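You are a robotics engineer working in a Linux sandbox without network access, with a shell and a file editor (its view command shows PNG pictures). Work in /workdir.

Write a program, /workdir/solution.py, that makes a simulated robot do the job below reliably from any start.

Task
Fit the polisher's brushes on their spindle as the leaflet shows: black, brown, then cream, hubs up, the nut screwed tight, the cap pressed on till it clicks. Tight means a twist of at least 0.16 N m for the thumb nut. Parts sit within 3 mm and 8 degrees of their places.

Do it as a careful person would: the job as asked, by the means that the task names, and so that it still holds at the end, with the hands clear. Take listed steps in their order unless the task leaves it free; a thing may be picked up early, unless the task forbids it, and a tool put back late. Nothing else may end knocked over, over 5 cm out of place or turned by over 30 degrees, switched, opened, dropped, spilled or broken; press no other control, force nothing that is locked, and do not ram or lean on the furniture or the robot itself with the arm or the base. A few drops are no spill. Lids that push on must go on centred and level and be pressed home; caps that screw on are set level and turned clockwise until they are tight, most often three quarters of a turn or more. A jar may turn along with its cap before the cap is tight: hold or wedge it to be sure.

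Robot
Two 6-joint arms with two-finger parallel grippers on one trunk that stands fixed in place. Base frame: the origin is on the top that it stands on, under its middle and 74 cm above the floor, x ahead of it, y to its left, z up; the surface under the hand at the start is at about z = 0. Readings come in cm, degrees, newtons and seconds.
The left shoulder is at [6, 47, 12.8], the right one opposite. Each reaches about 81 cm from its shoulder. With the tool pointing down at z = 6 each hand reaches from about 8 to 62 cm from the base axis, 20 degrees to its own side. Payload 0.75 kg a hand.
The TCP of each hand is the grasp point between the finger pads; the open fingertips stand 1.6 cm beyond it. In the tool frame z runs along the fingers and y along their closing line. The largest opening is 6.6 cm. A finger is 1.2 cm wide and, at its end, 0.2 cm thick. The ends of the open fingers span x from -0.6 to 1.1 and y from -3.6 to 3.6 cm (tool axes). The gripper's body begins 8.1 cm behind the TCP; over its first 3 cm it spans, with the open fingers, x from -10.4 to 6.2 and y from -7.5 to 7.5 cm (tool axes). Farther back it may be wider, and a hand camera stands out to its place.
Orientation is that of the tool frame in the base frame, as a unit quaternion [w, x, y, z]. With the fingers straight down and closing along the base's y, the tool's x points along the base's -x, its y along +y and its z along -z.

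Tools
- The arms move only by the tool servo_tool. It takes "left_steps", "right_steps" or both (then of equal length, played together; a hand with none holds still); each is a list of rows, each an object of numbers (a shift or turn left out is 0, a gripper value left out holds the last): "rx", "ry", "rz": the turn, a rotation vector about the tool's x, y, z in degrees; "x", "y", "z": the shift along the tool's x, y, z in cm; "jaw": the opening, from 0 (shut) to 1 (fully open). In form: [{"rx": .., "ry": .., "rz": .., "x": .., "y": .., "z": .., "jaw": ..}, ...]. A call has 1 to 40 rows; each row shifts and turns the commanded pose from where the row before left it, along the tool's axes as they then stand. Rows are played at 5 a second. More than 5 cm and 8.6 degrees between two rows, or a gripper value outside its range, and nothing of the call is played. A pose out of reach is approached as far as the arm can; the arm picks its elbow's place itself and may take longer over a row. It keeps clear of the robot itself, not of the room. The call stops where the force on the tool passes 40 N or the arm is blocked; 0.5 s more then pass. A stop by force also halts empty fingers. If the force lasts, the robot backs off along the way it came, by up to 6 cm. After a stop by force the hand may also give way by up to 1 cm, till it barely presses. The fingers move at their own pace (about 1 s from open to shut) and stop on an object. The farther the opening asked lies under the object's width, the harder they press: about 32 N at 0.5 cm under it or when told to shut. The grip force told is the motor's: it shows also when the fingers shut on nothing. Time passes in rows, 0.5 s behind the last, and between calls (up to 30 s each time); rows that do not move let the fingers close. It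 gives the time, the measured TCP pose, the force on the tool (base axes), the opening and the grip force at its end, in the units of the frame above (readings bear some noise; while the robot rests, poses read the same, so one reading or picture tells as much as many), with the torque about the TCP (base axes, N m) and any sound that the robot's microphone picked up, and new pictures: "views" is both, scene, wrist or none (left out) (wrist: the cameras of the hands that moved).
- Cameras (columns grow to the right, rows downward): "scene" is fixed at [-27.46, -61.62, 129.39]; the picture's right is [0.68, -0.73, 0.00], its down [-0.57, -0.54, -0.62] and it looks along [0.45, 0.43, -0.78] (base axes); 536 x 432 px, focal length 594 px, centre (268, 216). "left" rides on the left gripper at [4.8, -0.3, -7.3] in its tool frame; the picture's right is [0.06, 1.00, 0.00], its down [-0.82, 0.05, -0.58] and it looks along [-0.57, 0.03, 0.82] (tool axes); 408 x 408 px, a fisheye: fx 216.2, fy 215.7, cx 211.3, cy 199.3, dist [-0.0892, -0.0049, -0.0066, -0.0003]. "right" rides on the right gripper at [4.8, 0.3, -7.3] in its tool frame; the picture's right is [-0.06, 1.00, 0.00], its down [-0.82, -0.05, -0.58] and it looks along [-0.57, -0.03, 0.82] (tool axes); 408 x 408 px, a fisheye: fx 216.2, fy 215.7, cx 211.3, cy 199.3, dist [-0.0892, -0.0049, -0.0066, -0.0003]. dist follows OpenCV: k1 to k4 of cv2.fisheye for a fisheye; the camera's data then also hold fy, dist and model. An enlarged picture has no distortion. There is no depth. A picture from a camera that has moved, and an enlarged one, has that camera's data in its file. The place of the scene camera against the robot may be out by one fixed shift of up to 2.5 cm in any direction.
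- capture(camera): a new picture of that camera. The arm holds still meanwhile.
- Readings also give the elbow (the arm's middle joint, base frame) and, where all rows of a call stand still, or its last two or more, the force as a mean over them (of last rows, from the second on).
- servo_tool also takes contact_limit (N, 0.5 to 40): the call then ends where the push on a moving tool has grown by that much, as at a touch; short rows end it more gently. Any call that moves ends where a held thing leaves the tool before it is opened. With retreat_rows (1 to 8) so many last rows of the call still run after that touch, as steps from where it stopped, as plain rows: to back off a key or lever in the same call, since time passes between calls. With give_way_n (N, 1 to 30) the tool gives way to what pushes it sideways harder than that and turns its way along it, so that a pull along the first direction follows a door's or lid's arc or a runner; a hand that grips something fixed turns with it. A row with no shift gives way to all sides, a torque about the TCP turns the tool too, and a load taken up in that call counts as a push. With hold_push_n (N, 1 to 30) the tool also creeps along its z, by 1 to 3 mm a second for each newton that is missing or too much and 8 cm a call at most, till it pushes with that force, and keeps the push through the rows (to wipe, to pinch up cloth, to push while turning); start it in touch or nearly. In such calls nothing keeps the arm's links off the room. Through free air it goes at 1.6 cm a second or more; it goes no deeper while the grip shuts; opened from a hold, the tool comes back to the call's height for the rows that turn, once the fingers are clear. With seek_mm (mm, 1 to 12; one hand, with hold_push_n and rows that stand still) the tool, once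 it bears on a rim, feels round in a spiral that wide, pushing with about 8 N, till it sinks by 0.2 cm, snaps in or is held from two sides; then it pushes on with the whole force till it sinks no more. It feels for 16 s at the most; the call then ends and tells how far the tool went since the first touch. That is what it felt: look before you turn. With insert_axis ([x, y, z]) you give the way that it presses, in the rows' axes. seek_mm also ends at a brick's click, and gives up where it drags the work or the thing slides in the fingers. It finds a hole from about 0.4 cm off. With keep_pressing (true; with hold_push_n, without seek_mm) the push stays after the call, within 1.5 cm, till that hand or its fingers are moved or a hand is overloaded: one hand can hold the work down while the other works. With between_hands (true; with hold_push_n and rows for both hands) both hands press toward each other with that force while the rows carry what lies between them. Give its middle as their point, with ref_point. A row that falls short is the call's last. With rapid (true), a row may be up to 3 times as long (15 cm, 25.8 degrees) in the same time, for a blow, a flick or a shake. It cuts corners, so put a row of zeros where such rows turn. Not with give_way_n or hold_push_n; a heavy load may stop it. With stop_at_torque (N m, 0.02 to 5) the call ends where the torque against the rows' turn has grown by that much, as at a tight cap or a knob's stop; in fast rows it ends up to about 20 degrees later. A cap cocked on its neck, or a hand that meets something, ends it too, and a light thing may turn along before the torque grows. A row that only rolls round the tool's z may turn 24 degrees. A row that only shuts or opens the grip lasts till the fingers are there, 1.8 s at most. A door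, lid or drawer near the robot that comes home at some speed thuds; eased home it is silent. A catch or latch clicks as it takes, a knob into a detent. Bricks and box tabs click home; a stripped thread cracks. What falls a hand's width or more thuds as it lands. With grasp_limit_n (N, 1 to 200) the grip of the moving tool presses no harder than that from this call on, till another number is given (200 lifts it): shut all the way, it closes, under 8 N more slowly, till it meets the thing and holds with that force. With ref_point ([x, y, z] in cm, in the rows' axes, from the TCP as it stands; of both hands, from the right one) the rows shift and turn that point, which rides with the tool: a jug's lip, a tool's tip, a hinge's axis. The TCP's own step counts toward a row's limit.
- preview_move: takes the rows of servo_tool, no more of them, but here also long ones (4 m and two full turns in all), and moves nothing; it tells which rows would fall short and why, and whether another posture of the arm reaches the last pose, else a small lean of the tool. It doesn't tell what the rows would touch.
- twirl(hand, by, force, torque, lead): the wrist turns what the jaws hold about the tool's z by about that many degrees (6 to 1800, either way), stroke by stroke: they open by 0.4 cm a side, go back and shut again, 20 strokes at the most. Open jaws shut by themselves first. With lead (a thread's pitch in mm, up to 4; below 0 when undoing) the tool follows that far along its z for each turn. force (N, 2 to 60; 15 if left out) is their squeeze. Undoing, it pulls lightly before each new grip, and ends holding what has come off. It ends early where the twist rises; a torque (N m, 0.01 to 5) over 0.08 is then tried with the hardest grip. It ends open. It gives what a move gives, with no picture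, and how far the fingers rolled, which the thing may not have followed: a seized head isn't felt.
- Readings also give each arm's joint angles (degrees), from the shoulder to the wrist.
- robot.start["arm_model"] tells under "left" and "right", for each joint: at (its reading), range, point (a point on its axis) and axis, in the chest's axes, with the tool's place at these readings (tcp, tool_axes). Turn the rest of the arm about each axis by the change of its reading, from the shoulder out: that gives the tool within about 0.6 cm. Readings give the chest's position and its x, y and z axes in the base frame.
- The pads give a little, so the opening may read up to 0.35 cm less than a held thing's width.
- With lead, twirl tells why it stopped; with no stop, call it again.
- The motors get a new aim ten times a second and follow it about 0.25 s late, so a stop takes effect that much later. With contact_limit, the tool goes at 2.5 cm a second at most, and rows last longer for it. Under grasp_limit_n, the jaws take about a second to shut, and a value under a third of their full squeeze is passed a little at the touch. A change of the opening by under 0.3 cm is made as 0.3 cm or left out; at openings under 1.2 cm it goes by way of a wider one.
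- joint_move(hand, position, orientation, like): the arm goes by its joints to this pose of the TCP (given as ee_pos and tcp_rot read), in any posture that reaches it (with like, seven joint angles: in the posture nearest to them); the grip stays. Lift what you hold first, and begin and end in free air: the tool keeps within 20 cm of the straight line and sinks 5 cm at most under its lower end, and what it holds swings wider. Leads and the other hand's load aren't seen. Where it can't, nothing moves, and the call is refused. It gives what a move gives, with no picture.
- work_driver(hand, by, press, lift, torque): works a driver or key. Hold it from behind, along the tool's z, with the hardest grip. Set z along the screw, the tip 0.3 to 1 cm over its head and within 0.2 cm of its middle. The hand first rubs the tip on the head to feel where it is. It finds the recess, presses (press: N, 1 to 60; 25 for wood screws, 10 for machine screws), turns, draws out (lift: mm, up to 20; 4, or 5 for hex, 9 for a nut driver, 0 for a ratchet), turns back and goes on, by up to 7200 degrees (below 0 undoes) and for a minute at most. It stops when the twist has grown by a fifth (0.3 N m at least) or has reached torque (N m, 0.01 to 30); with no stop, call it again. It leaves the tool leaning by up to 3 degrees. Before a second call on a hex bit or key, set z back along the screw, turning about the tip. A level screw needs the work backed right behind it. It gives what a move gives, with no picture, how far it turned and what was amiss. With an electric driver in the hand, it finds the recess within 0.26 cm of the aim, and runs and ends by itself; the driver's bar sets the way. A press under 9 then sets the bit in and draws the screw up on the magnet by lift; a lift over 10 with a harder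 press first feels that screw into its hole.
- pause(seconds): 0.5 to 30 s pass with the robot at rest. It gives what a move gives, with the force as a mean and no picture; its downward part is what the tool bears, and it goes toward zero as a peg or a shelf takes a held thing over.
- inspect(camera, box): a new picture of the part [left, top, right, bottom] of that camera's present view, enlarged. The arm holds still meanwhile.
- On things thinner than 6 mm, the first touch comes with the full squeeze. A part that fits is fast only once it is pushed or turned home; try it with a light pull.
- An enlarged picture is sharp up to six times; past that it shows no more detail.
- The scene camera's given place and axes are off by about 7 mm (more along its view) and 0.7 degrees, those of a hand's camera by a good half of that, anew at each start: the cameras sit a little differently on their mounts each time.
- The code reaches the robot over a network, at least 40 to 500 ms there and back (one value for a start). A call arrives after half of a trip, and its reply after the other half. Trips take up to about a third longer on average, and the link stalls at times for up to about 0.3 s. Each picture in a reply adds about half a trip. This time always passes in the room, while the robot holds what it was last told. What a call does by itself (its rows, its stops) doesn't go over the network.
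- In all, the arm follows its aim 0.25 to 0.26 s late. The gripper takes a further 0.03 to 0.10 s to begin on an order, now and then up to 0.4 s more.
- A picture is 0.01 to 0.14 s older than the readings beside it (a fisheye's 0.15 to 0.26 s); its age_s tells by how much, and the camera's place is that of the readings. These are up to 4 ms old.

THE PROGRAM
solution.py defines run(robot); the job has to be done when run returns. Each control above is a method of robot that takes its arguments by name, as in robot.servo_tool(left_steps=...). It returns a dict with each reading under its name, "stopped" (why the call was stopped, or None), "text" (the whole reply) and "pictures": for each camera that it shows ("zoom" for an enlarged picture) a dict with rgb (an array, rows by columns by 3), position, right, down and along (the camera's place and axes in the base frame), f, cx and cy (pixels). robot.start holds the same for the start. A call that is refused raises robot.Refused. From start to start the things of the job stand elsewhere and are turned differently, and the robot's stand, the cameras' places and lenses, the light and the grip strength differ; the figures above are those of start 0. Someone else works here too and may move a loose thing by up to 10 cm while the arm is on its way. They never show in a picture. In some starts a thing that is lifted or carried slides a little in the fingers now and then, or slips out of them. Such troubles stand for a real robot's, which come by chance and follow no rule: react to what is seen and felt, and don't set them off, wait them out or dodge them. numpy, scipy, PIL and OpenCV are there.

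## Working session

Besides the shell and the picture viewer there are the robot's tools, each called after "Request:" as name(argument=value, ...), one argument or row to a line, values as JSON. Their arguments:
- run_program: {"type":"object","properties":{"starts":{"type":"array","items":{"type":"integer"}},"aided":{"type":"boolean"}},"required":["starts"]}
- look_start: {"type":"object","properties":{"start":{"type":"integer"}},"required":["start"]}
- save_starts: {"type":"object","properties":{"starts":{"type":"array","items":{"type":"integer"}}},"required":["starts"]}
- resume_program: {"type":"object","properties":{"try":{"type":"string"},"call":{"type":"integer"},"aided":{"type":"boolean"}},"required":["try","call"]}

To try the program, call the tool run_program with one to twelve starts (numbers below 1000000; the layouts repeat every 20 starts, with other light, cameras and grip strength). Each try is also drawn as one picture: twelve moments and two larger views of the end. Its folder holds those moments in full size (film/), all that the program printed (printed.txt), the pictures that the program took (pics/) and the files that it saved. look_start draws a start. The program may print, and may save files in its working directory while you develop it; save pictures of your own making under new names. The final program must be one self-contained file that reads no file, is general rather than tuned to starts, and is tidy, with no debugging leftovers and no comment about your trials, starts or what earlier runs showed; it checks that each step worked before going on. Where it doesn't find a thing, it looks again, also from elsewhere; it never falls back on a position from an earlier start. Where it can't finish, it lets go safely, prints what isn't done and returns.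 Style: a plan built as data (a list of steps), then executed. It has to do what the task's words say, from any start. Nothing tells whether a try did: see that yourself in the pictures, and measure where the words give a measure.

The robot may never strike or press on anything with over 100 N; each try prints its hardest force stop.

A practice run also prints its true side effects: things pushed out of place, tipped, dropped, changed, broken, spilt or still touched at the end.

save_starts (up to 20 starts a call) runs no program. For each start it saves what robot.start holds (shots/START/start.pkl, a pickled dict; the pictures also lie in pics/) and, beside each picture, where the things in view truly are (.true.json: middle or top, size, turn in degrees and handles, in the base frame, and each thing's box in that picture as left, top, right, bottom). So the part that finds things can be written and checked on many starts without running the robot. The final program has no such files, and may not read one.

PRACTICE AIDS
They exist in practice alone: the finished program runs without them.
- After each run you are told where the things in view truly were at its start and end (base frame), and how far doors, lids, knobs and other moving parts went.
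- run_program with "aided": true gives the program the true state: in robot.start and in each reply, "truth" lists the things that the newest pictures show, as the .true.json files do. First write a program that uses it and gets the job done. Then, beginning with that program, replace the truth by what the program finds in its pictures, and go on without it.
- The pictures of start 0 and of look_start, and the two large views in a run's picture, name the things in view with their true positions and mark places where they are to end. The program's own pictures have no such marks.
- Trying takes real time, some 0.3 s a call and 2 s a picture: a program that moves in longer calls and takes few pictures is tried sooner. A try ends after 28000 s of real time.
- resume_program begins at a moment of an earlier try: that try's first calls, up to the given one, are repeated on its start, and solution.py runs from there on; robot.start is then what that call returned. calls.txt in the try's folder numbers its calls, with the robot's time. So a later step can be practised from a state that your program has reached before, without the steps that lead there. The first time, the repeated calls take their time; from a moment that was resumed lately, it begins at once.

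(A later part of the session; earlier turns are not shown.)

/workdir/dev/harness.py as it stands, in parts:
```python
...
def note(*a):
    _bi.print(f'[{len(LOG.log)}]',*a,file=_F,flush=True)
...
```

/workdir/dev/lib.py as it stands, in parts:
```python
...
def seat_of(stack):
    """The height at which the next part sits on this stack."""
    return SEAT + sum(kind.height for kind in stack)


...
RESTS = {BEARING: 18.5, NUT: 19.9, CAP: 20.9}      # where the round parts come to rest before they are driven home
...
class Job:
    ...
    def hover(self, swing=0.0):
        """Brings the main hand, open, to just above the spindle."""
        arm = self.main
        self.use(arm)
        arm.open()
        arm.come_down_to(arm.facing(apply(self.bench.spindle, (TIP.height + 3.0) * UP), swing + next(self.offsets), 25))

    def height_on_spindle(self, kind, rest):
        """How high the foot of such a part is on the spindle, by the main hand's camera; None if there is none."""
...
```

```bash
cd /workdir; cat src/d_bench.py
```

```text
# ---------------------------------------------------------------- the bench

Sighting = namedtuple('Sighting', 'view kind ray')
# The poses of the tool, of the part, and of the part in the shut fingers; the direction in which the tool leaves,
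# and all its poses on the way there.
Grasp = namedtuple('Grasp', 'pose part held away way')
LEANS = (-40, 50)       # the gripper keeps off the table between these leans
MARGINS = (1.5, 0.9, 0.4, 0.0)
SWINGS = sorted(range(-152, 153, 8), key=abs)
LEVEL = 10              # up to this tilt a part counts as upright
# Boxes round the gripper's body in the tool's axes: the rail, the motor, two cameras and the wrist.
BODY = (((-2.5, 3.0), (-7.5, 7.5), (-10.2, -7.3)), ((-4.0, 2.0), (-3.2, 3.2), (-16.0, -8.5)),
        ((-11.0, -4.0), (-2.7, 2.7), (-13.7, -9.3)), ((3.0, 6.3), (-1.5, 1.5), (-9.6, -7.0)),
        ((-4.0, 4.0), (-4.0, 4.0), (-24.0, -16.0)))


@functools.lru_cache
def hand_points(opening):
    """Points that fill the gripper, in the tool's axes."""
    boxes = list(BODY)
    for z in np.linspace(1.6, -7.3, 12):
        taper = min((1.6 - z) / 6.6, 1.0)
        for side in (1, -1):
            across = side * opening / 2, side * (opening / 2 + 0.3 + 2.0 * taper)
            boxes.append(((-0.4 - 2.6 * taper, 1.0 + 2.0 * taper), across, (z, z)))
    return np.array([point for box in boxes for point in itertools.product(
        *(np.linspace(a, b, math.ceil(abs(b - a) / 1.8) + 1) for a, b in box))])


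def forearm_points(arm, poses):
    """Points on the forearm's underside at these poses of the tool."""
    links = chain(arm.side, arm.solve(poses))
    axis = np.linspace(links[2][:, :3, 3], links[4][:, :3, 3], 14)
    return axis[:, :, None] + np.vstack([circle(3.5, -2.5, 8), circle(1.5, -4.0, 4)])


def approach(pose, away):
    """The poses of the tool just short of a grasp, and back from there where it looks at the part."""
    near = shift(3.0 * away) @ pose
    return near, near @ shift(-5.0 * UP)


def flipped(kind, pose):
    return pose @ shift(kind.height * UP) @ turn(1, math.pi)


def by_faces(held):
    """Whether a part with this pose in the tool's axes has its faces, not its sides, toward the fingers."""
    return abs(held[1, 2]) > 0.7


def width_of(kind, held):
    return drums(kind)[0][2] if by_faces(held) else kind.grip


def opening_for(kind, held=np.eye(4)):
    return min(width_of(kind, held) + (2.0 if by_faces(held) else 1.6), OPEN)


def face_point(kind, inward):
    """Where, in its own axes, a disc is taken by its faces when the fingers point this way."""
    radius, _, thickness = drums(kind)[0]
    return thickness / 2 * UP - max(radius - 1.7, 0.6) * inward * (1, 1, 0) / np.linalg.norm(inward[:2])


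def gripped(kind, held):
    """The pose in the tool's axes that a part takes once the fingers have shut on it."""
    if not by_faces(held):
        return shift((0.0, -apply(held, kind.level * UP)[1], 0.0)) @ held
    square = turn(0, -math.copysign(math.pi / 2, held[1, 2]))
    return shift(GRIP) @ square @ shift(-face_point(kind, square[2, :3]))


def side_grips(kind, pose, headings):
    """The ways to take a fallen part by its sides, as (rank, the tool's pose, the part's)."""
    lowest = apply(pose, hull(kind))[:, 2].min() + 1.05
    for pose in [pose] + [flipped(kind, pose)] * (kind not in ONE_WAY_UP):
        point = np.maximum(apply(pose, kind.level * UP), (-np.inf, -np.inf, lowest))
        for lean, heading in itertools.product(range(LEANS[0], LEANS[1] + 1, 5), headings):
            tool = tool_pose(point, heading, lean, GRIP)
            slant = slant_of(inv(tool) @ pose)
            if abs(slant) < 62 or kind not in BRUSHES:
                yield round(abs(slant - 5) / 4), tool, pose


def face_grips(kind, pose):
    """The ways to take a fallen disc by its faces, as (rank, the tool's pose, the part's)."""
    for heading, lean, roll in itertools.product(heading_of(pose, 2) + np.arange(0, 360, 10), range(-40, 56, 5), (0, 1, -1)):
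        tool = tool_pose(0 * UP, heading, lean) @ turn(2, roll * math.pi / 2)
        axes = pose[:3, :3].T @ tool[:3, :3]
        if abs(axes[2, 0]) < 0.08 and abs(axes[2, 1]) > 0.8:
            place = apply(pose, face_point(kind, axes[:, 2]))
            yield 14 + 10 * abs(axes[2, 2]) + abs(lean - 20) / 20, shift(place) @ tool @ shift(-GRIP), pose


def grips_on(arm, kind, pose, leans):
    """The ways to take a part in this pose, as poses of the tool and the part, the best first."""
    if tilt_of(pose) < LEVEL:
        choices = sorted(itertools.product(SWINGS, leans), key=lambda choice: abs(choice[0]) + 4 * abs(choice[1] - leans[0]))
        return [(arm.facing(apply(pose, kind.level * UP), swing, lean), pose) for swing, lean in choices]
    if tilt_of(pose) < 180 - LEVEL:
        headings = heading_of(pose, 2) + np.array([0, 180])
    else:
        headings = bearing(arm.side, pose[:3, 3]) + np.array(SWINGS)
    grips = [*side_grips(kind, pose, headings), *(face_grips(kind, pose) if kind is not CAP else ())]
    return [grip[1:] for grip in sorted(grips, key=lambda grip: grip[0])]


def resting(kind, held, spot, heading):
    """The tool's pose that has a held part on the table at spot, as nearly upright as the gripper can lean."""
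    if by_faces(held):
        pose = tool_pose(spot, heading, LEANS[1]) @ turn(2, math.copysign(math.pi / 2, held[1, 2]))
    else:
        pose = tool_pose(spot, heading, np.clip(slant_of(held), *LEANS))
    points = apply(pose @ held, hull(kind))
    lowest = min(points[:, 2].min(), apply(pose, hand_points(opening_for(kind, held)))[:, 2].min())
    return shift((spot - points.mean(0)) * (1, 1, 0) - lowest * UP) @ pose


def seat_of(stack):
    """The height at which the next part sits on this stack."""
    return SEAT + sum(kind.height for kind in stack)


def finger_mask(views):
    """Where the hand camera's picture shows the room rather than the open fingers."""
    light = np.exp(np.sort([view.image[..., 0] for view in views], 0)[-2])
    rows, columns = light.shape
    labels, _ = ndimage.label(light > 0.6 * np.median(light[rows // 8:rows // 3, columns // 3:-columns // 3]))
    room = labels == np.bincount(labels[labels > 0]).argmax()
    return cv2.erode(room.astype(np.float32), np.ones((5, 5)), borderValue=0)


def place_of(sighting):
    eye, way = sighting.view.pose[:3, 3], sighting.view.pose[:3, :3] @ sighting.ray
    return (eye + way * (sighting.kind.height - eye[2]) / way[2]) * (1, 1, 0)


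def agreeing(sightings, kind, count, tolerance):
    """Up to count groups of sightings that put such a part at one place, each as (place, sightings)."""
    left, groups = [sighting for sighting in sightings if sighting.kind is kind], []
    while len(left) > 1 and len(groups) < count:
        places = np.array([place_of(sighting) for sighting in left])
        near = np.linalg.norm(places[:, None] - places, axis=-1) < tolerance
        members = near[near.sum(1).argmax()]
        if members.sum() < 2:
            break
        groups.append((np.median(places[members], 0), list(itertools.compress(left, members))))
        left = list(itertools.compress(left, ~members))
    return groups


def calibrate(arms, views, groups):
    """Finds the arms' errors at which the sightings of each group meet in one point. Gives those points."""
    sightings = [(sighting, index) for index, (_, members) in enumerate(groups) for sighting in members]
    heights = np.array([members[0].kind.height for _, members in groups])
    count = len(arms) * len(ERROR_SPREAD)

    def misses(values):
        points, result = np.column_stack([values[count:].reshape(-1, 2), heights]), []
        for arm, errors in zip(arms, values[:count].reshape(len(arms), -1)):
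            arm.errors = errors
            result.append(errors / ERROR_SPREAD)
            own = [(s.view.joints, s.view.mount, s.ray, points[index]) for s, index in sightings if s.view.arm is arm]
            if own:
                joints, mounts, rays, targets = map(np.array, zip(*own))
                cameras = arm.camera_pose(joints, mounts)
                ways = np.einsum('nij,ni->nj', cameras[:, :3, :3], targets - cameras[:, :3, 3])
                off = (ways / np.linalg.norm(ways, axis=1, keepdims=True) - rays) / 0.0014
                result.append((off * (1 + (off ** 2).sum(1, keepdims=True) / 4) ** -0.35).ravel())
        return np.concatenate(result)

    best = least_squares(misses, np.concatenate([arm.errors for arm in arms] + [place[:2] for place, _ in groups])).x
    misses(best)
    for view in views:
        view.pose = view.arm.camera_pose(view.joints, view.mount)
    return np.column_stack([best[count:].reshape(-1, 2), 0 * heights])


class Part:
    """A loose part, its pose when it was last seen, and whether it is known to be there still."""

    def __init__(self, kind):
        self.kind, self.pose, self.found = kind, None, False

    @property
    def place(self):
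        return apply(self.pose, self.kind.height / 2 * UP) * (1, 1, 0)


class Bench:
    """What is known of the table: the loose parts, the spindle with its stack, and the room left for a hand."""

    def __init__(self):
        self.loose = [Part(kind) for kind in STACK]
        self.stack = []
        self.spindle = None
        self.bare = np.zeros(GRID.shape[:2], bool)
        self.walls = None

    def missing(self):
        return [part for part in self.loose if not part.found]

    def others(self, part=None):
        return [other for other in self.loose if other.found and other is not part]

    def columns(self, stack):
        """The spindle and its stack as cylinders, each as (radius, bottom, top)."""
        return [(3.6, 0.0, SEAT), (1.2, SEAT, TIP.height + 0.6)] + [
            (radius, seat_of(stack[:k]) + bottom, seat_of(stack[:k]) + top) for k, kind in enumerate(stack) for radius, bottom, top in drums(kind)]

    def scan(self, view):
        """Maps a view onto the table. Notes the bare table, and which parts have left their places."""
        clear, eye = view.arm.clear.copy(), view.pose[:3, 3]
        for radius, *ends in self.columns(self.stack)[1:] if self.spindle is not None else ():
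            view.blank(clear, apply(self.spindle, np.vstack([circle(radius, end) for end in ends])))
        view.colour, view.shown, view.table = from_above(view, clear)
        self.bare |= view.table
        for part in self.others():
            ways = apply(part.pose, circle(0.55 * part.kind.radius, part.kind.height / 2)) - eye
            if at_cells(view.table, eye + ways * (1 - eye[2]) / np.minimum(ways[:, 2:], -1)).mean() > 0.7:
                part.found = False
        return view

    def sight(self, view):
        """The upright parts that a view shows on the table."""
        self.scan(view)
        return [Sighting(view, kind, view.ray(fit_standing(view, kind, place)[:3, 3] + kind.height * UP))
                for kind, place in find_blobs(view.colour, view.shown, view.table)]

    def take_stock(self, sightings):
        """Gives the parts the places where such parts were seen."""
        for kind in set(STACK):
            parts = [part for part in self.loose if part.kind is kind]
            for part, (place, _) in zip(parts, agreeing(sightings, kind, len(parts), 1.2)):
                if all(distance(other.place, place) > kind.radius for other in self.others(part)):
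                    part.pose, part.found = shift(place), True

    def strangers(self, views):
        """What these views show on the table that nothing known explains, as (place, reach, the parts that it may be)."""
        covered = []
        for view in views:
            clear = view.arm.clear.copy()
            for part in self.others():
                view.blank(clear, apply(part.pose, hull(part.kind, 0.3)))
            covered.append(view.shown & (view.sample(GRID + UP, clear) > 0.99))
        strange = (np.sum(covered, 0) > 1) & ~np.any([view.table for view in views], 0) & ndimage.binary_fill_holes(self.bare)
        labels, count = ndimage.label(ndimage.binary_opening(strange & (self.heights(0.3, [], []) < 0), np.ones((3, 3))))
        results = []
        for cells in (labels == label for label in range(1, count + 1)):
            place, area = GRID[cells].mean(0), cells.sum() * CELL ** 2
            shade = np.median(np.vstack([view.colour[cells & seen] for view, seen in zip(views, covered)]), 0)
            misfits = {part: misfit(part.kind, shade) for part in self.missing() if 0.1 < area / (math.pi * part.kind.radius ** 2) < 4}
            parts = [part for part in misfits if misfits[part] < 1]
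            if parts:
                reach = 0.8 + 0.6 * np.linalg.norm(GRID[cells] - place, axis=1).max()
                apart = min(0.0 if part.pose is None else distance(part.place, place) for part in parts)
                results.append((min(misfits.values()) - 0.001 * area + 0.01 * apart, place, min(reach, 6.0), parts))
        return [result[1:] for result in sorted(results, key=lambda result: result[0])]

    def perches(self):
        """The level tops that a falling part may have landed on, as (place, reach, the parts that may be there)."""
        tops = [(apply(self.spindle, PLATE.height * UP), PLATE_SPANS[1])]
        columns = self.columns(self.stack)[2:]
        for k, (radius, _, top) in enumerate(columns):
            if all(radius > above + 0.9 for above, _, _ in columns[k + 1:]) and radius > 2:
                tops.insert(0, (apply(self.spindle, top * UP), radius))
        tops += [(apply(part.pose, drums(part.kind)[0][2] * UP), part.kind.radius) for part in self.others() if part.kind in BRUSHES]
        return [(place, reach, self.missing()) for place, reach in tops]

    def map_walls(self):
        """Takes what is neither bare table nor a part for the leaflet or a wall, which lean away from the robot."""
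        blocked = ~self.bare & (GRID[..., 0] > 20)
        for place, radius in [(part.place, part.kind.radius) for part in self.others()] + [(self.spindle[:3, 3], PLATE.radius)]:
            blocked &= np.linalg.norm(GRID - place, axis=-1) > radius + 0.5
        blocked = ndimage.binary_opening(blocked, np.ones((13, 13)))
        labels, _ = ndimage.label(blocked)
        blocked &= (np.bincount(labels.ravel()) > 150 / CELL ** 2)[labels]
        depth = np.cumsum(np.maximum.accumulate(blocked, 0), 0) * CELL
        self.walls = np.minimum(3.0 * depth, 27.0).astype(np.float32)

    def heights(self, margin, parts, stack):
        """Over GRID, how high a hand has to keep to stay margin clear of these parts and of all that is fixed."""
        width = 2 * round((margin + 0.5) / CELL) + 1
        field = cv2.dilate(self.walls, cv2.getStructuringElement(cv2.MORPH_ELLIPSE, (width, width)))
        field[field == 0] = -0.3
        inside = (abs((GRID - self.spindle[:3, 3]) @ self.spindle[:3, :2]) < np.array(PLATE_SPANS) + margin).all(-1)
        field[inside] = np.maximum(field[inside], PLATE.height - 0.1)
        columns = [(np.zeros(3), 5.5, 60.0)] + [(shoulder, 10.0, 3.0) for shoulder in SHOULDER.values()]
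        columns += [(self.spindle[:3, 3], radius, top) for radius, _, top in self.columns(stack)]
        columns += [(apply(self.spindle, (3.3 * i, 5.3 * j, 0)), 0.9, 1.0) for i in (1, -1) for j in (1, -1)]
        for part in parts:
            for radius, *ends in drums(part.kind):
                points = apply(part.pose, np.vstack([circle(radius, end) for end in ends]))
                columns.append((points.mean(0), radius, points[:, 2].max()))
        for place, radius, height in columns:
            inside = np.hypot(GRID[:, :1, 0] - place[0], GRID[:1, :, 1] - place[1]) < radius + margin
            field[inside] = np.maximum(field[inside], height + 0.6 * margin - 0.1)
        return field

    def grasps(self, arm, kind, grips, others, stack, margins):
        """Of these grips on a part, the ones that the arm can come to and leave, those with the widest margin first."""
        for margin in margins:
            field = self.heights(margin, others, stack)
            for tool, pose in grips:
                away = UP if tilt_of(pose) < LEVEL else -tool[:3, 2]
                near, back = approach(tool, away)
                if not arm.reaches(np.array([back, tool])):
                    continue
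                way = np.array([*arm.overhead(back)[::-1], back, *line(back, near), *line(near, tool, 1.5)])
                if not arm.reaches(way):
                    continue
                held = gripped(kind, inv(tool) @ pose)
                hand, load = hand_points(opening_for(kind, held)), apply(held, hull(kind))
                points = [apply(step, hand) for step in way] + [apply(step, load) for step in way[:9]]
                points = np.vstack(points + [forearm_points(arm, way).reshape(-1, 3)])
                if np.all(points[:, 2] > at_cells(field, points)):
                    yield Grasp(tool, pose, held, away, way)

    def viewpoints(self, arm, place, offset):
        """Up to three poses at cruising height from which the hand's camera has a free view of a place, from different sides."""
        field, hand, swings = self.heights(0.0, [], self.stack), hand_points(OPEN), []
        height = CRUISE + 8.0 - place[2]
        for swing, slope, lean in itertools.product(offset + np.array([0, 60, -60, 30, -30, 90, -90, 120, -120]), (25, 40, 10), (0, 15, 30)):
            heading = bearing(arm.side, place) + swing
            eye = place + apply(turn(2, math.radians(heading)), (-height * math.tan(math.radians(slope)), 0, height))
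            pose = tool_pose(eye, heading, lean, CAMERA)
            points = np.vstack([np.linspace(place + 3 * UP, eye, 40), apply(pose, hand)])
            if (len(swings) < 3 and all(abs(swing - other) > 25 for other in swings) and -10 < slope - lean < 30
                    and arm.reaches(np.array([pose, pose])) and np.all((points[:, 2] > at_cells(field, points))[12:])
                    and arm.allows(pose[None])):
                swings.append(swing)
                yield pose

    def free_spots(self, kind, others, arms):
        """Bare places with room round them for this part that these arms reach with ease, the best first."""
        def room_in(cells):
            return ndimage.distance_transform_edt(np.pad(cells, 1))[1:-1:8, 1:-1:8].ravel() * CELL - kind.radius

        places, room = GRID[::8, ::8].reshape(-1, 3), room_in(self.bare & (self.heights(0.0, others, STACK) < 0))
        reach = np.array([np.linalg.norm(places[:, :2] - SHOULDER[arm.side][:2], axis=1) for arm in arms])
        apart = np.linalg.norm(places - self.spindle[:3, 3], axis=1) - kind.radius
        score = (np.minimum(room, 5) + 0.2 * np.minimum(room_in(ndimage.binary_fill_holes(self.bare)), 16)
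                 - 0.2 * abs(reach - 40).max(0) - 0.3 * np.maximum(14 - apart, 0) - 0.02 * apart)
        order = np.argsort(-score)
        return places[order[(room[order] > 1.2) & (reach[:, order].max(0) < 66)]]
```

```bash
cd /workdir; cat src/b_vision.py
```

```text
# ---------------------------------------------------------------- the parts
# radius, height: of the whole part. grip: the diameter that the fingers take; level: how high they take it.
# size, light, red, yellow: the range of its blob's radius and of its colour against the table's (log ratios).

Kind = namedtuple('Kind', 'name radius height grip level hexagon size light red yellow')
FLANGE = Kind('flange', 2.5, 0.9, 5.0, 0.95, True, (1.8, 2.8), (-0.35, 0.7), (0.03, 0.25), (-0.3, 0.02))
BLACK = Kind('black brush', 5.2, 3.6, 3.8, 3.3, True, (4.5, 5.9), (-3.0, -1.0), (0.0, 0.33), (-0.25, 0.15))
BROWN = Kind('brown brush', 5.2, 3.6, 3.8, 3.3, True, (4.5, 5.9), (-1.6, -0.4), (0.35, 0.95), (0.1, 0.6))
CREAM = Kind('cream brush', 5.2, 3.6, 3.8, 3.3, True, (4.5, 5.9), (-0.4, 0.5), (0.08, 0.38), (-0.1, 0.3))
SPACER = Kind('spacer', 1.5, 1.2, 3.0, 1.0, True, (1.3, 2.1), (-1.2, 0.1), (0.45, 2.0), (-0.25, 0.2))
BEARING = Kind('bearing', 1.52, 0.9, 3.0, 0.95, False, (0.85, 1.6), (-1.5, 0.1), (-0.3, 0.2), (-0.9, -0.1))
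NUT = Kind('thumb nut', 1.7, 1.4, 3.4, 1.0, False, (1.3, 2.1), (-1.2, 0.4), (0.06, 0.6), (0.15, 1.6))
CAP = Kind('cap', 0.93, 1.6, 1.9, 1.05, False, (0.6, 1.3), (-3.0, -0.95), (-0.4, 0.25), (-0.3, 0.4))
PLATE = Kind('spindle', 7.9, 0.35, 0.0, 0.0, False, (3.9, 5.1), (-1.5, -0.3), (0.22, 1.0), (-0.3, 0.02))
TIP = Kind('tip', 0.5, 21.8, 0.0, 0.0, False, None, None, None, None)
STACK = (FLANGE, BLACK, SPACER, BROWN, SPACER, CREAM, FLANGE, BEARING, NUT, CAP)
KINDS = (FLANGE, BLACK, BROWN, CREAM, SPACER, BEARING, NUT, CAP, PLATE)
BRUSHES = (BLACK, BROWN, CREAM)
ONE_WAY_UP = (*BRUSHES, CAP)
PLATE_SPANS = (4.5, 6.5)
SEAT = 3.0              # the height at which the stack begins
HEXAGON_TOP = 17.9      # where the shaft's six-sided length ends

# ---------------------------------------------------------------- pictures

CELL = 0.25
GRID = np.stack(np.broadcast_arrays(np.arange(-12, 84, CELL)[:, None], np.arange(-88, 88, CELL), 0.0), -1)


def circle(radius, height=0.0, count=36):
    angles = np.arange(count) * 2 * np.pi / count
    return np.stack([radius * np.cos(angles), radius * np.sin(angles), np.full(count, height)], 1)


def drums(kind):
    """A part as cylinders on its axis, each as (radius, bottom, top)."""
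    if kind in BRUSHES:
        return [(5.25, 0.0, 2.25), (1.9, 2.25, kind.height)]
    return [(kind.radius, 0.0, 1.15), (0.69, 1.15, kind.height)] if kind is CAP else [(kind.radius, 0.0, kind.height)]


def hull(kind, margin=0.0):
    return np.vstack([circle(radius + margin, end, 16) for radius, *ends in drums(kind) for end in ends])


def at_cells(field, points):
    """The values of a field over GRID under these points."""
    cells = np.rint((np.asarray(points)[..., :2] - GRID[0, 0, :2]) / CELL).astype(int)
    cells = np.clip(cells, 0, np.array(GRID.shape[:2]) - 1)
    return field[cells[..., 0], cells[..., 1]]


class View:
    """A picture, as its light, redness and yellowness, with its lens and its camera's pose."""

    def __init__(self, picture):
        red, green, blue = np.moveaxis(np.log(picture['rgb'] + 8.0).astype(np.float32), -1, 0)
        self.image = np.stack([(red + green + blue) / 3, red - green, green - blue], -1)
        axes = np.array([picture['right'], picture['down'], picture['along']]).T
        self.pose = pose_from(picture['position'], Rotation.from_matrix(axes))
        self.focal = np.array([picture['f'], picture.get('fy', picture['f'])])
        self.middle = np.array([picture['cx'], picture['cy']])
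        self.lens = [*picture['dist'][::-1], 1.0] if picture.get('model') == 'fisheye' else None

    def project(self, points):
        local = (np.asarray(points) - self.pose[:3, 3]) @ self.pose[:3, :3]
        if self.lens is None:
            return local[..., :2] / np.maximum(local[..., 2:], 1e-3) * self.focal + self.middle
        off = np.linalg.norm(local[..., :2], axis=-1, keepdims=True) + 1e-9
        angle = np.minimum(np.arctan2(off, local[..., 2:]), 1.35)
        return local[..., :2] / off * angle * np.polyval(self.lens, angle ** 2) * self.focal + self.middle

    def sample(self, points, image=None):
        """The picture's colours (or another image's values) at a table of points."""
        pixels = self.project(points).astype(np.float32)
        return cv2.remap(self.image if image is None else image, pixels, None, cv2.INTER_LINEAR)

    def blank(self, mask, points):
        """Clears a mask over the picture where the body that these points enclose shows."""
        cv2.fillConvexPoly(mask, cv2.convexHull(self.project(points).astype(np.int32)), 0)

    def ray(self, point):
        """The direction to a point, in the camera's axes."""
        local = (point - self.pose[:3, 3]) @ self.pose[:3, :3]
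        return local / np.linalg.norm(local)


def smooth(field, width):
    small = cv2.resize(field.astype(np.float32), None, fx=0.25, fy=0.25, interpolation=cv2.INTER_AREA)
    return cv2.resize(cv2.GaussianBlur(small, (0, 0), width / CELL / 4), field.shape[1::-1])


def from_above(view, clear):
    """Over GRID: the colour against the table's, which cells the view shows, and which are bare table."""
    points = GRID + UP
    colour = view.sample(points)
    way = view.pose[:3, 3] - points
    shown = (view.sample(points, clear) > 0.99) & (np.hypot(way[..., 0], way[..., 1]) < 1.5 * way[..., 2])
    likely = shown & (colour[..., 1] < -0.02) & (colour[..., 2] > 0) & (colour[..., 0] > 4)
    if likely.sum() < 400:
        return colour, shown & False, likely & False
    colour -= np.median(colour[likely], 0)
    table = shown & (abs(colour) < (0.6, 0.09, 0.15)).all(-1)
    for _ in range(2):
        local = colour - smooth(colour * table[..., None], 4) / (smooth(table, 4)[..., None] + 0.02)
        table = shown & (abs(local + (0.225, 0, 0)) < (0.375, 0.05, 0.12)).all(-1)
    return local, shown, table


def misfit(kind, shade):
    """How far a colour lies outside a part's range, in units of what shading may do to it."""
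    low, high = np.transpose([kind.light, kind.red, kind.yellow])
    return np.linalg.norm((shade - np.clip(shade, low, high)) / (0.6, 0.15, 0.2))


def find_blobs(colour, shown, table):
    """The round patches on the table that have the size and colour of a part, as (kind, place)."""
    labels, _ = ndimage.label(table | ~shown)
    solid = (labels == 0) | (np.bincount(labels.ravel()) < 3 / CELL ** 2)[labels]
    depth = cv2.GaussianBlur(cv2.distanceTransform(solid.astype(np.uint8), cv2.DIST_L2, cv2.DIST_MASK_PRECISE), (0, 0), 1)
    blobs = []
    for cell in np.argwhere((depth > 2) & (depth == ndimage.maximum_filter(depth, 7))):
        place, size = GRID[tuple(cell)], depth[tuple(cell)] * CELL
        if not at_cells(shown, place + circle(size + 0.7)).all():
            continue
        around = at_cells(table, place + circle(1.25 * size + 0.9)).mean()
        shade = np.median([at_cells(colour, place + circle(share * size)) for share in (0.5, 0.65, 0.8)], (0, 1))
        for kind in KINDS:
            low, high = np.transpose([kind.size, kind.light, kind.red, kind.yellow])
            if (np.all((low < [size, *shade]) & ([size, *shade] < high)) and around > (0.2 if kind is PLATE else 0.55)
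                    and all(other is not kind or distance(spot, place) > size for other, spot in blobs)):
                blobs.append((kind, place))
                break
    return blobs


# ---------------------------------------------------------------- fitting outlines to pictures
# An outline is a stack of short pieces of edge, each given by its two ends, with the part's foot at the origin.

def pieces(points):
    return np.stack([points[:-1], points[1:]], 1)


def rim(radius, height, facing=None):
    """A circular edge; with facing, only its half toward that side."""
    points = circle(radius, height, 288)
    edge = np.stack([points[::8], points[1::8]], 1)
    return edge if facing is None else edge[edge[:, 0, :2] @ facing[:2] > 0.15 * radius * np.linalg.norm(facing[:2])]


def polygon(spans, height):
    """A polygon's edge. spans: the distances of its sides from the middle."""
    normals = circle(1.0, count=len(spans))
    along = np.cross(UP, normals) * (np.roll(spans, 1) * math.tan(math.pi / len(spans)))[:, None]
    middles = normals * np.array(spans)[:, None] + height * UP
    return np.concatenate([pieces(np.linspace(middle - way, middle + way, 7)) for middle, way in zip(middles, 0.95 * along)])


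def flanks(radius, bottom, top, facing, count=8):
    """The two sides of an upright cylinder."""
    across = radius * np.cross(UP, facing) / np.linalg.norm(facing[:2])
    return np.concatenate([pieces(side * across + np.linspace(bottom, top, count + 1)[:, None] * UP) for side in (1, -1)])


def outline(kind, eye, bore=None, hub_only=False):
    """The edges of a part that show from the eye, which is given in the part's axes."""
    top = kind.height
    if kind is PLATE:
        return np.concatenate([polygon(PLATE_SPANS * 2, top), rim(1.25, SEAT)])
    if kind is TIP:
        return np.concatenate([rim(0.4, top), rim(0.5, top - 0.2, eye), flanks(0.5, 19.3, 21.4, eye), rim(0.5, 19.0, eye)])
    if kind is CAP:
        edges = [rim(0.69, top), rim(kind.radius, 0.0), flanks(kind.radius, 0.0, 0.9, eye), rim(0.525, 0.0)]
    else:
        face = top if eye[2] > top / 2 else 0.0
        edges = [rim(0.66 if kind.hexagon else 0.525, face) if bore is None else bore]
        edges += [rim(1.236, face), rim(0.785, face)] * (kind is BEARING) + [rim(1.88, face)] * (kind in BRUSHES and face < top)
        for radius, bottom, end in drums(kind)[-1 if hub_only else 0:]:
            edges += [rim(radius - 0.045, end), rim(radius, bottom + 0.045)]
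            edges += [flanks(radius, bottom, end, eye, 4)] * bool(abs(eye[2]) < 0.4 * np.linalg.norm(eye[:2]))
    edges = np.concatenate(edges)
    ways = eye - edges[:, :1]
    probes = edges[:, :1] + np.geomspace(0.15, 10.0, 24)[:, None] * ways / np.linalg.norm(ways, axis=-1, keepdims=True)
    hidden = [(np.hypot(probes[..., 0], probes[..., 1]) < radius - 0.01) & (bottom < probes[..., 2]) & (probes[..., 2] < end)
              for radius, bottom, end in drums(kind)]
    return edges[~np.any(hidden, (0, 2))]


def contrasts(view, edges, poses, blur):
    """For each pose and piece of edge: how much the picture changes across it and along it, within blur (cm)."""
    reach = max(blur * view.focal[0] / np.linalg.norm(poses[0, :3, 3] + edges.mean((0, 1)) @ poses[0, :3, :3].T - view.pose[:3, 3]), 1.0)
    image = cv2.GaussianBlur(view.image, (0, 0), 0.45 * reach)
    ends = view.project(edges.reshape(-1, 3) @ poses[:, :3, :3].transpose(0, 2, 1) + poses[:, None, :3, 3]).astype(np.float32)
    middles, along = (ends[:, 1::2] + ends[:, ::2]) / 2, ends[:, 1::2] - ends[:, ::2]
    along *= reach / (np.hypot(along[..., :1], along[..., 1:]) + 1e-6)
    changes = [cv2.remap(image, middles + way, None, cv2.INTER_LINEAR, borderMode=cv2.BORDER_REPLICATE)
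               - cv2.remap(image, middles - way, None, cv2.INTER_LINEAR, borderMode=cv2.BORDER_REPLICATE)
               for way in (along[..., ::-1] * np.float32([1, -1]), along)]
    return [np.sqrt(np.einsum('pec,pec->pe', change, change)) for change in changes]


def best_poses(looks, pose, moves, counts, blur):
    """Of the poses up to so many moves away, those that suit the pictures better than their neighbours, the best first."""
    steps = np.array(list(itertools.product(*(range(-count, count + 1) for count in counts)))) @ moves
    poses = pose @ pose_from(steps[:, :3], Rotation.from_rotvec(steps[:, 3:], degrees=True))
    scores = np.zeros(len(poses))
    for (view, edges), first in itertools.product(looks, range(0, len(poses), 2000)):
        across, along = contrasts(view, edges, poses[first:first + 2000], blur)
        scores[first:first + 2000] += (np.sqrt(across) - 0.5 * np.sqrt(along)).mean(1)
    peaks = scores == ndimage.maximum_filter(scores.reshape(2 * np.array(counts) + 1), 3).ravel()
    return poses[peaks][np.argsort(-scores[peaks])]


def fit(looks, pose, moves, blur, counts=None, tries=1):
    """Moves the pose till the edges lie on those in the pictures. Gives that pose, and how well they do (0 to 1).

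    looks: pairs of a view and the edges that it should show.
    moves: shifts and turns (degrees) in the pose's axes, each worth about blur (cm) in the picture.
    counts: how many of each to try at first, either way. tries: how many of the best to follow up.
    """
    view, edges = looks[0]
    pixel = np.linalg.norm(apply(pose, edges.mean((0, 1))) - view.pose[:3, 3]) / view.focal[0]
    moves, near, results = np.array(moves), [2 if len(moves) < 4 else 1] * len(moves), []
    for pose in best_poses(looks, pose, moves, counts or near, blur)[:tries]:
        share = 0.7
        while share * blur > (0.1 if len(looks) == 1 else 1.5) * pixel:
            pose = best_poses(looks, pose, share * moves, near, share * blur)[0]
            share *= 0.7
        across, along = np.hstack([np.vstack(contrasts(*look, pose[None], 2 * pixel)) for look in looks])
        results.append((pose, np.mean((across - along) / (across + along + 0.03))))
    return max(results, key=lambda result: result[1])


def look_of(view, kind, pose, **options):
    return view, outline(kind, eye_of(view, pose), **options)


def eye_of(view, pose):
    return apply(inv(pose), view.pose[:3, 3])


def level_moves(pose, size):
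    return size * np.hstack([pose[:2, :3], np.zeros((2, 3))])


def moves_toward(eye, kind, size):
    """Steps across and along the line of sight from a part's top to the eye, each worth size in the picture."""
    along = eye - kind.height * UP
    across = np.cross(UP, along) / np.linalg.norm(along[:2])
    steps = [across, np.cross(along, across) / np.linalg.norm(along), 1.4 * along / kind.grip]
    return size * np.hstack([steps, np.zeros((3, 3))])


def swing_move(axis, height, angle):
    """A turn (radians) about an axis that crosses the part's own at this height."""
    return np.r_[np.cross(height * UP, angle * axis), np.degrees(angle * axis)]


def fit_standing(view, kind, place):
    """The pose of a part that stands on the table near place."""
    eye = view.pose[:3, 3]
    pose = shift((eye + (place + UP - eye) * (eye[2] - min(kind.height, 2.4) / 2) / (eye[2] - 1)) * (1, 1, 0))
    blur, looks = 0.15 + 0.06 * kind.radius, [look_of(view, kind, pose)]
    if kind is PLATE:
        return fit(looks, pose, [*level_moves(pose, blur), 5 * np.eye(6)[5]], blur, (2, 2, 18), 3)[0]
    return fit(looks, pose, level_moves(pose, blur), blur)[0]


def fit_close(view, kind, pose):
    """The pose of a part from a close view and a guess, its height included, and how well it fits."""
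    looks = [look_of(view, kind, pose, hub_only=pose[2, 2] > 0.9)]
    pose = fit(looks, pose, level_moves(pose, 0.08), 0.08, (12, 12), 3)[0]
    return fit(looks, pose, moves_toward(eye_of(view, pose), kind, 0.02), 0.04)


def fit_tip(view, place, reach):
    """Where the spindle's tip shows, at most reach from above place, and how well it fits."""
    count, pose = round(reach / 0.06), shift(place)
    pose, quality = fit([look_of(view, TIP, pose)], pose, level_moves(pose, 0.06), 0.06, (count, count), 12)
    return apply(pose, TIP.height * UP), quality


def fit_held(view, kind, pose, closing):
    """The pose of a part in the fingers, from a guess, and how well it fits. It may have swung about their closing line."""
    def moves(size):
        return [*moves_toward(eye_of(view, pose), kind, size), swing_move(closing @ pose[:3, :3], kind.height, 2 * size / kind.grip)]

    bore, turns = None, []
    pose = fit([look_of(view, kind, pose, hub_only=True)], pose, moves(0.08), 0.08, (2, 12, 1, round(3.5 * kind.grip)), 6)[0]
    if kind.hexagon:
        bore, turns = polygon([0.625] * 6, kind.height), [1.5 * np.eye(6)[5]]
        pose = fit([(view, bore)], pose, [4 * np.eye(6)[5]], 0.04, (8,))[0]
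    return fit([look_of(view, kind, pose, bore=bore, hub_only=True)], pose, moves(0.02) + turns, 0.03)


def fit_height(view, kind, place, lowest, highest):
    """The height at which a part's foot shows on the spindle at place, and how well it fits."""
    pose = shift(place + (lowest + highest) / 2 * UP)
    eye = eye_of(view, pose)
    edges, across = outline(kind, eye, hub_only=True), moves_toward(eye, kind, 1.0)[0]
    behind_shaft = (edges[:, 0, :2] @ eye[:2] < 0) & (abs(edges[:, 0] @ across[:3]) < 0.8)
    pose, quality = fit([(view, edges[~behind_shaft])], pose, [0.06 * across, 0.08 * np.eye(6)[2]], 0.06,
                        (3, math.ceil((highest - lowest) / 0.16)), 4)
    return pose[2, 3], quality


def fit_fallen(views, kind, place, reach):
    """The pose of a part that has come to rest any way up within reach of place, and how well it fits."""
    def refined(pose, moves, *options):
        pose = fit([look_of(view, kind, pose) for view in views], pose, moves, blur, *options)[0]
        qualities = [fit([look_of(view, kind, pose)], pose, moves_toward(eye_of(view, pose), kind, 0.06)[:2], 0.06,
                         [2 + round(kind.radius / 2)] * 2, 2)[1] for view in views]
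        return pose, np.mean(qualities) - 0.05 * (tilt_of(pose) > 0.01)

    blur, results = 0.12 + 0.03 * kind.radius, []
    rests = [(0, 0)] + [(heading, 90) for heading in range(0, 360 if kind in ONE_WAY_UP else 180, 15)]
    for heading, tilt in rests + [(0, 180)] * (kind in ONE_WAY_UP):
        pose = turn(2, math.radians(heading)) @ turn(1, math.radians(tilt)) @ shift(-kind.height / 2 * UP)
        pose = shift(place - apply(pose, hull(kind))[:, 2].min() * UP) @ pose
        results.append(refined(pose, level_moves(pose, blur), [math.ceil(reach / blur)] * 2, 2))
    swings = [swing_move(axis, kind.height / 2, blur / kind.radius) for axis in np.eye(3)[:2]]
    results.sort(key=lambda result: -result[1])
    leaning = [refined(pose, [*blur * np.eye(6)[:3], *swings], (2, 2, 2, 3, 3)) for pose, _ in results[:4]]
    return max([results[0]] + [(pose, quality - 0.05) for pose, quality in leaning], key=lambda result: result[1])
```

```bash
cd /workdir; cat dev/build.sh; cat dev/harness.py; cat dev/x_slip.py; cat dev/sum.py
```

```text
#!/bin/sh
cd /workdir; cat src/a_geometry.py src/b_vision.py src/c_arm.py src/d_bench.py src/e_job.py > dev/lib.py
if [ "$1" = final ]; then cp dev/lib.py solution.py; else cat dev/lib.py $1 dev/harness.py > solution.py; fi
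python3 -c "import solution" && rm -rf __pycache__


# ---- dev harness (not part of the final program)
import pickle as _pk, time as _tm, traceback as _tb, builtins as _bi, zlib as _zl
_F=None
def note(*a):
    _bi.print(f'[{len(LOG.log)}]',*a,file=_F,flush=True)
def print(*a):
    note('PRINT',*a); _bi.print(len(LOG.log),*a)
class _Logged:
    def __init__(s, r): s._r=r; s.start=r.start; s.Refused=r.Refused; s.log=[]; s.notes=[]; s.truth=[]
    def __getattr__(s, n):
        f=getattr(s._r,n)
        def g(**k):
            r=f(**k); s.log.append((n,k,r))
            if r.get('pictures'): s.truth=r.get('truth') or []
            if r.get('stopped') or r.get('heard') or 'out of reach' in r['text'] and n!='preview_move': note('   !',n,r.get('stopped'),r.get('heard'),r['text'][-150:] if 'out of reach' in r['text'] else '')
            if 'left the tool' in str(r.get('stopped')) or 'thud' in str(r.get('heard')):
                s.pause(seconds=1.0); T=s.capture(camera='scene').get('truth') or []; 
                note('   AFTERDROP',[(t['name'],t['centre'],t['yaw'],t['tilt']) for t in T if t['tilt']>6 or (t['foot_top_z'][0]>.15 and not _onsp(t,T))])
            return r
        return g
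def _onsp(t,T): return JOB.bench.spindle is not None and distance(t['centre'],JOB.bench.spindle[:3,3])<1.2
def _r(x): return np.round(x,2)
def _tr(kind,p):
    T=[t for t in LOG.truth if (kind.name.split()[-1] in t['name'] and (kind is FLANGE)==('flange' in t['name']))]
    if not T: return None
    t=min(T,key=lambda t:np.linalg.norm(np.array(t['centre'])-p-kind.height/2*UP)); return t['centre'],t['yaw'],t['tilt']
def _wrapm(cls,name,post=None,pre=None):
    f=getattr(cls,name)
    def g(self,*a,**k):
        if pre: pre(self,*a,**k)
        r=f(self,*a,**k)
        if post: post(self,r,*a,**k)
        return r
    setattr(cls,name,g)
def _wrapf(name,post):
    f=globals()[name]
    def g(*a,**k):
        r=f(*a,**k); post(r,*a,**k); return r
    globals()[name]=g
def _keep(what,view,kind,guess,res,**k):
    LOG.notes.append(dict(what=what,call=len(LOG.log),pose=view.pose.copy(),kind=kind.name,guess=guess,res=res,truth=LOG.truth,**k))
def _tilt(p): return round(tilt_of(p),1)
_wrapf('fit_close',lambda r,v,k,p:(_keep('close',v,k,p,r[0],q=r[1]),note('  close',k.name,_r(p[:3,3]),'->',_r(r[0][:3,3]),'tilt',_tilt(p),'q',_r(r[1]),_tr(k,r[0][:3,3]))))
_wrapf('fit_held',lambda r,v,k,p,c,*a:(_keep('held',v,k,p,r[0],q=r[1],closing=c,tool=v.arm.pose()),note('  held',k.name,'d',_r((r[0]-p)[:3,3]),'at',_r(r[0][:3,3]),'tilt',_tilt(r[0]),'yaw',round(heading_of(r[0])%60,1),'q',_r(r[1]),_tr(k,r[0][:3,3]))))
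_wrapf('fit_tip',lambda r,v,p,b:(_keep('tip',v,TIP,p.copy(),r[0],q=r[1]),note('  tip',_r(r[0]),'q',_r(r[1]))))
_wrapf('fit_height',lambda r,v,k,p,lo,hi:(_keep('height',v,k,p.copy(),r[0],q=r[1],lo=lo,hi=hi),note('  height',k.name,round((lo+hi)/2,2),'->',_r(r[0]),'q',_r(r[1]),_tr(k,p+r[0]*UP))))
_wrapm(Job,'locate_tip',lambda j,r:note('spindle',_r(j.bench.spindle[:3,3]),round(heading_of(j.bench.spindle),1),j.main.side,round(distance(SHOULDER[j.main.side],j.bench.spindle[:3,3]),1),[_r(a.errors) for a in j.arms]))
_wrapm(Job,'survey',lambda j,r:note('survey',len(j.views),[(m[0].kind.name,len(m)) for p,m in j.groups],_r(j.bench.spindle[:3,3])))
_wrapm(Job,'pick',pre=lambda j,a,p,g:note('pick',p.kind.name,a.side,_r(p.place),'lean',round(slant_of(inv(g.pose))),'slant',round(slant_of(inv(g.pose)@g.part)),'swing',round(wrap(heading_of(g.pose,2 if by_faces(g.held) else 1)-90*(not by_faces(g.held))-bearing(a.side,p.place),360)),'FACES'*int(by_faces(g.held))))
_wrapm(Job,'put_down',pre=lambda j,s,g:note('put',j.load.kind.name,j.carrier.side,_r(s)))
_wrapm(Job,'tour',pre=lambda j,a,st:note('tour',a.side,len(st),[p.kind.name for p in j.bench.loose if not p.found]))
_wrapm(Job,'take',lambda j,r,a,p,*x:note('  take',_r(a.read('gripper_width')),_r(a.read('gripper_force')),'in tool',_r(apply(j.held,p.kind.level*UP)),a.read('wrist_force')))
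def _sunk(j,r,h,twist=0,offset=(0,0),**k):
    p=(j.main.pose()@j.held)[:3,3]-j.bench.spindle[:3,3]; note('  sink',round(h,2),twist,_r(offset),r,_r(apply(turn(2,-math.radians(bearing(j.main.side,j.bench.spindle[:3,3]))),p)),j.main.read('wrist_force'))
_wrapm(Job,'sink',_sunk)
_wrapm(Arm,'settle',lambda a,r,*x,**k:note('    settle',_r(r)))
_wrapm(Arm,'relax',pre=lambda a:note('    relax',_r(apply(a.pose(),GRIP)),'swing',round(wrap(heading_of(a.pose(),2)-bearing(a.side,apply(a.pose(),GRIP)),360)),a.read('wrist_force'),a.read('torque')))
_wrapm(Arm,'take_over',pre=lambda a:note('    relax',_r(apply(a.pose(),GRIP))))
_wrapm(Arm,'steer',lambda a,r,*x,**k:(k.get('push') or 0)>7 and note('    push',k['push'],_r(apply(a.pose(),FINGERTIP)),a.read('wrist_force')))
def _setjob(j,r):
    global JOB; JOB=j
_wrapm(Job,'__init__',pre=_setjob)
def _fallen(r,views,k,p,reach):
    c=apply(r[0],k.height/2*UP); LOG.notes.append(dict(what='fallen',call=len(LOG.log),poses=[v.pose.copy() for v in views],kind=k.name,guess=p,reach=reach,res=r[0],q=r[1],truth=LOG.truth))
    note('  fallen',k.name,_r(p),_r(reach),len(views),'->',_r(c),'tilt',_tilt(r[0]),'head',round(heading_of(r[0],2)),'q',_r(r[1]),_tr(k,c-k.height/2*UP))
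_wrapf('fit_fallen',_fallen)
_wrapm(Bench,'strangers',lambda b,r,v:note('  strangers',len(v),[(_r(p[:2]),round(x,1),[q.kind.name for q in ps]) for p,x,ps in r]))
PLAN=[(n,getattr(Job,f.__name__),*a) for n,f,*a in PLAN]
_run=run
def run(robot):
    np.set_printoptions(precision=2,suppress=True,linewidth=250)
    global LOG,_F
    LOG=_Logged(robot); t=_tm.process_time(); _F=open('notes.txt','w')
    try: _run(LOG)
    except Exception: note(_tb.format_exc()); _bi.print(_tb.format_exc()[-500:])
    finally:
        _pk.dump((robot.start,LOG.log,LOG.notes),open('log.pkl','wb')); _bi.print('cpu',round(_tm.process_time()-t),'calls',len(LOG.log))

# ---- dev experiment: let parts go near the spindle's tip, as a slip would
XS = dict(rng=None, done=set())
_fetch = Job.fetch
def _fetch_and_slip(job, part):
    _fetch(job, part)
    if XS['rng'] is None: XS['rng'] = np.random.default_rng(int(abs(job.robot.start['left_wrist_force'][0] * 1000 + job.robot.start['right_ee_pos'][0] * 100)) + XSEED)
    rng, arm = XS['rng'], job.main
    if part in XS['done']: return
    XS['done'].add(part)
    if rng.random() > XP: return
    r, a = rng.choice([0.3, 1.0, 2.0, 4.0]) * rng.uniform(.7, 1.3), rng.uniform(0, 6.3)
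    arm.move(shift((r * math.cos(a), r * math.sin(a), rng.uniform(-1, 5))) @ arm.pose())
    note('SLIP', part.kind.name, _r(job.held_pose()[:3, 3] - job.bench.spindle[:3, 3]))
    arm.open(); LOG.pause(seconds=2.0); T = LOG.capture(camera='scene').get('truth') or []
    sp = job.bench.spindle[:3, 3]
    note('   AFTERDROP', [(t['name'], _r(np.array(t['centre']) - sp), t['tilt']) for t in T if part.kind.name.split()[-1] in t['name'] and (part.kind is FLANGE) == ('flange' in t['name'])])
    raise Trouble('simulated slip')
Job.fetch = _fetch_and_slip
XSEED, XP = 0, 0.4
import sys,glob,re
for d in sorted(glob.glob(f'runs/{int(sys.argv[1]):03d}_start*'),key=lambda d:int(d.split('start')[1])):
    try: L=open(d+'/notes.txt').read().split('\n')
    except: continue
    ent=[];key=[];push=[];cur=None;tw=''
    for l in L:
        m=re.search(r'pick (\w+)',l)
        if m: cur=m.group(1)
        if ' sink 21.2 ' in l and 'False' in l: ent.append(cur[:3])
        if ' sink 17.35 ' in l and 'False' in l: key.append(cur[:3])
        m=re.search(r'push (\d+)',l)
        if m: 
            if not push or int(m.group(1))<push[-1]: push.append(0)
            push[-1]=int(m.group(1))
    cnt=lambda x:' '.join(f'{k}{x.count(k)}' for k in dict.fromkeys(x))
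    i=[k for k,l in enumerate(L) if 'pick cap' in l]
    rl=[l for l in L[:i[-1]] if 'relax' in l][-4:] if i else []
    print(d.split('_')[1],'| entry',cnt(ent),'| key',cnt(key),'| push',push,'| twist',[l.split()[-1].strip(']') for l in rl],'|',[l for l in L if 'PRINT' in l][-1][:60] if any('PRINT' in l for l in L) else L[-3:])
    for l in L:
        if 'AFTERDROP' in l and '[]' not in l or ' ! ' in l and 'force' in l: print('     ',l[:200])
```

```bash
cd /workdir; cp -r src bak/src7; cat > dev/x_absent.py <<'EOF'

# ---- dev experiment: look for each part on the spindle before it is there
_fetch0 = Job.fetch
def _look_first(job, part):
    job.hover()
    note('ABSENT', part.kind.name, job.height_on_spindle(part.kind, RESTS.get(part.kind, seat_of(job.bench.stack))))
    _fetch0(job, part)
Job.fetch = _look_first
EOF
sh dev/build.sh dev/x_absent.py && echo ok
```

```text
ok
```

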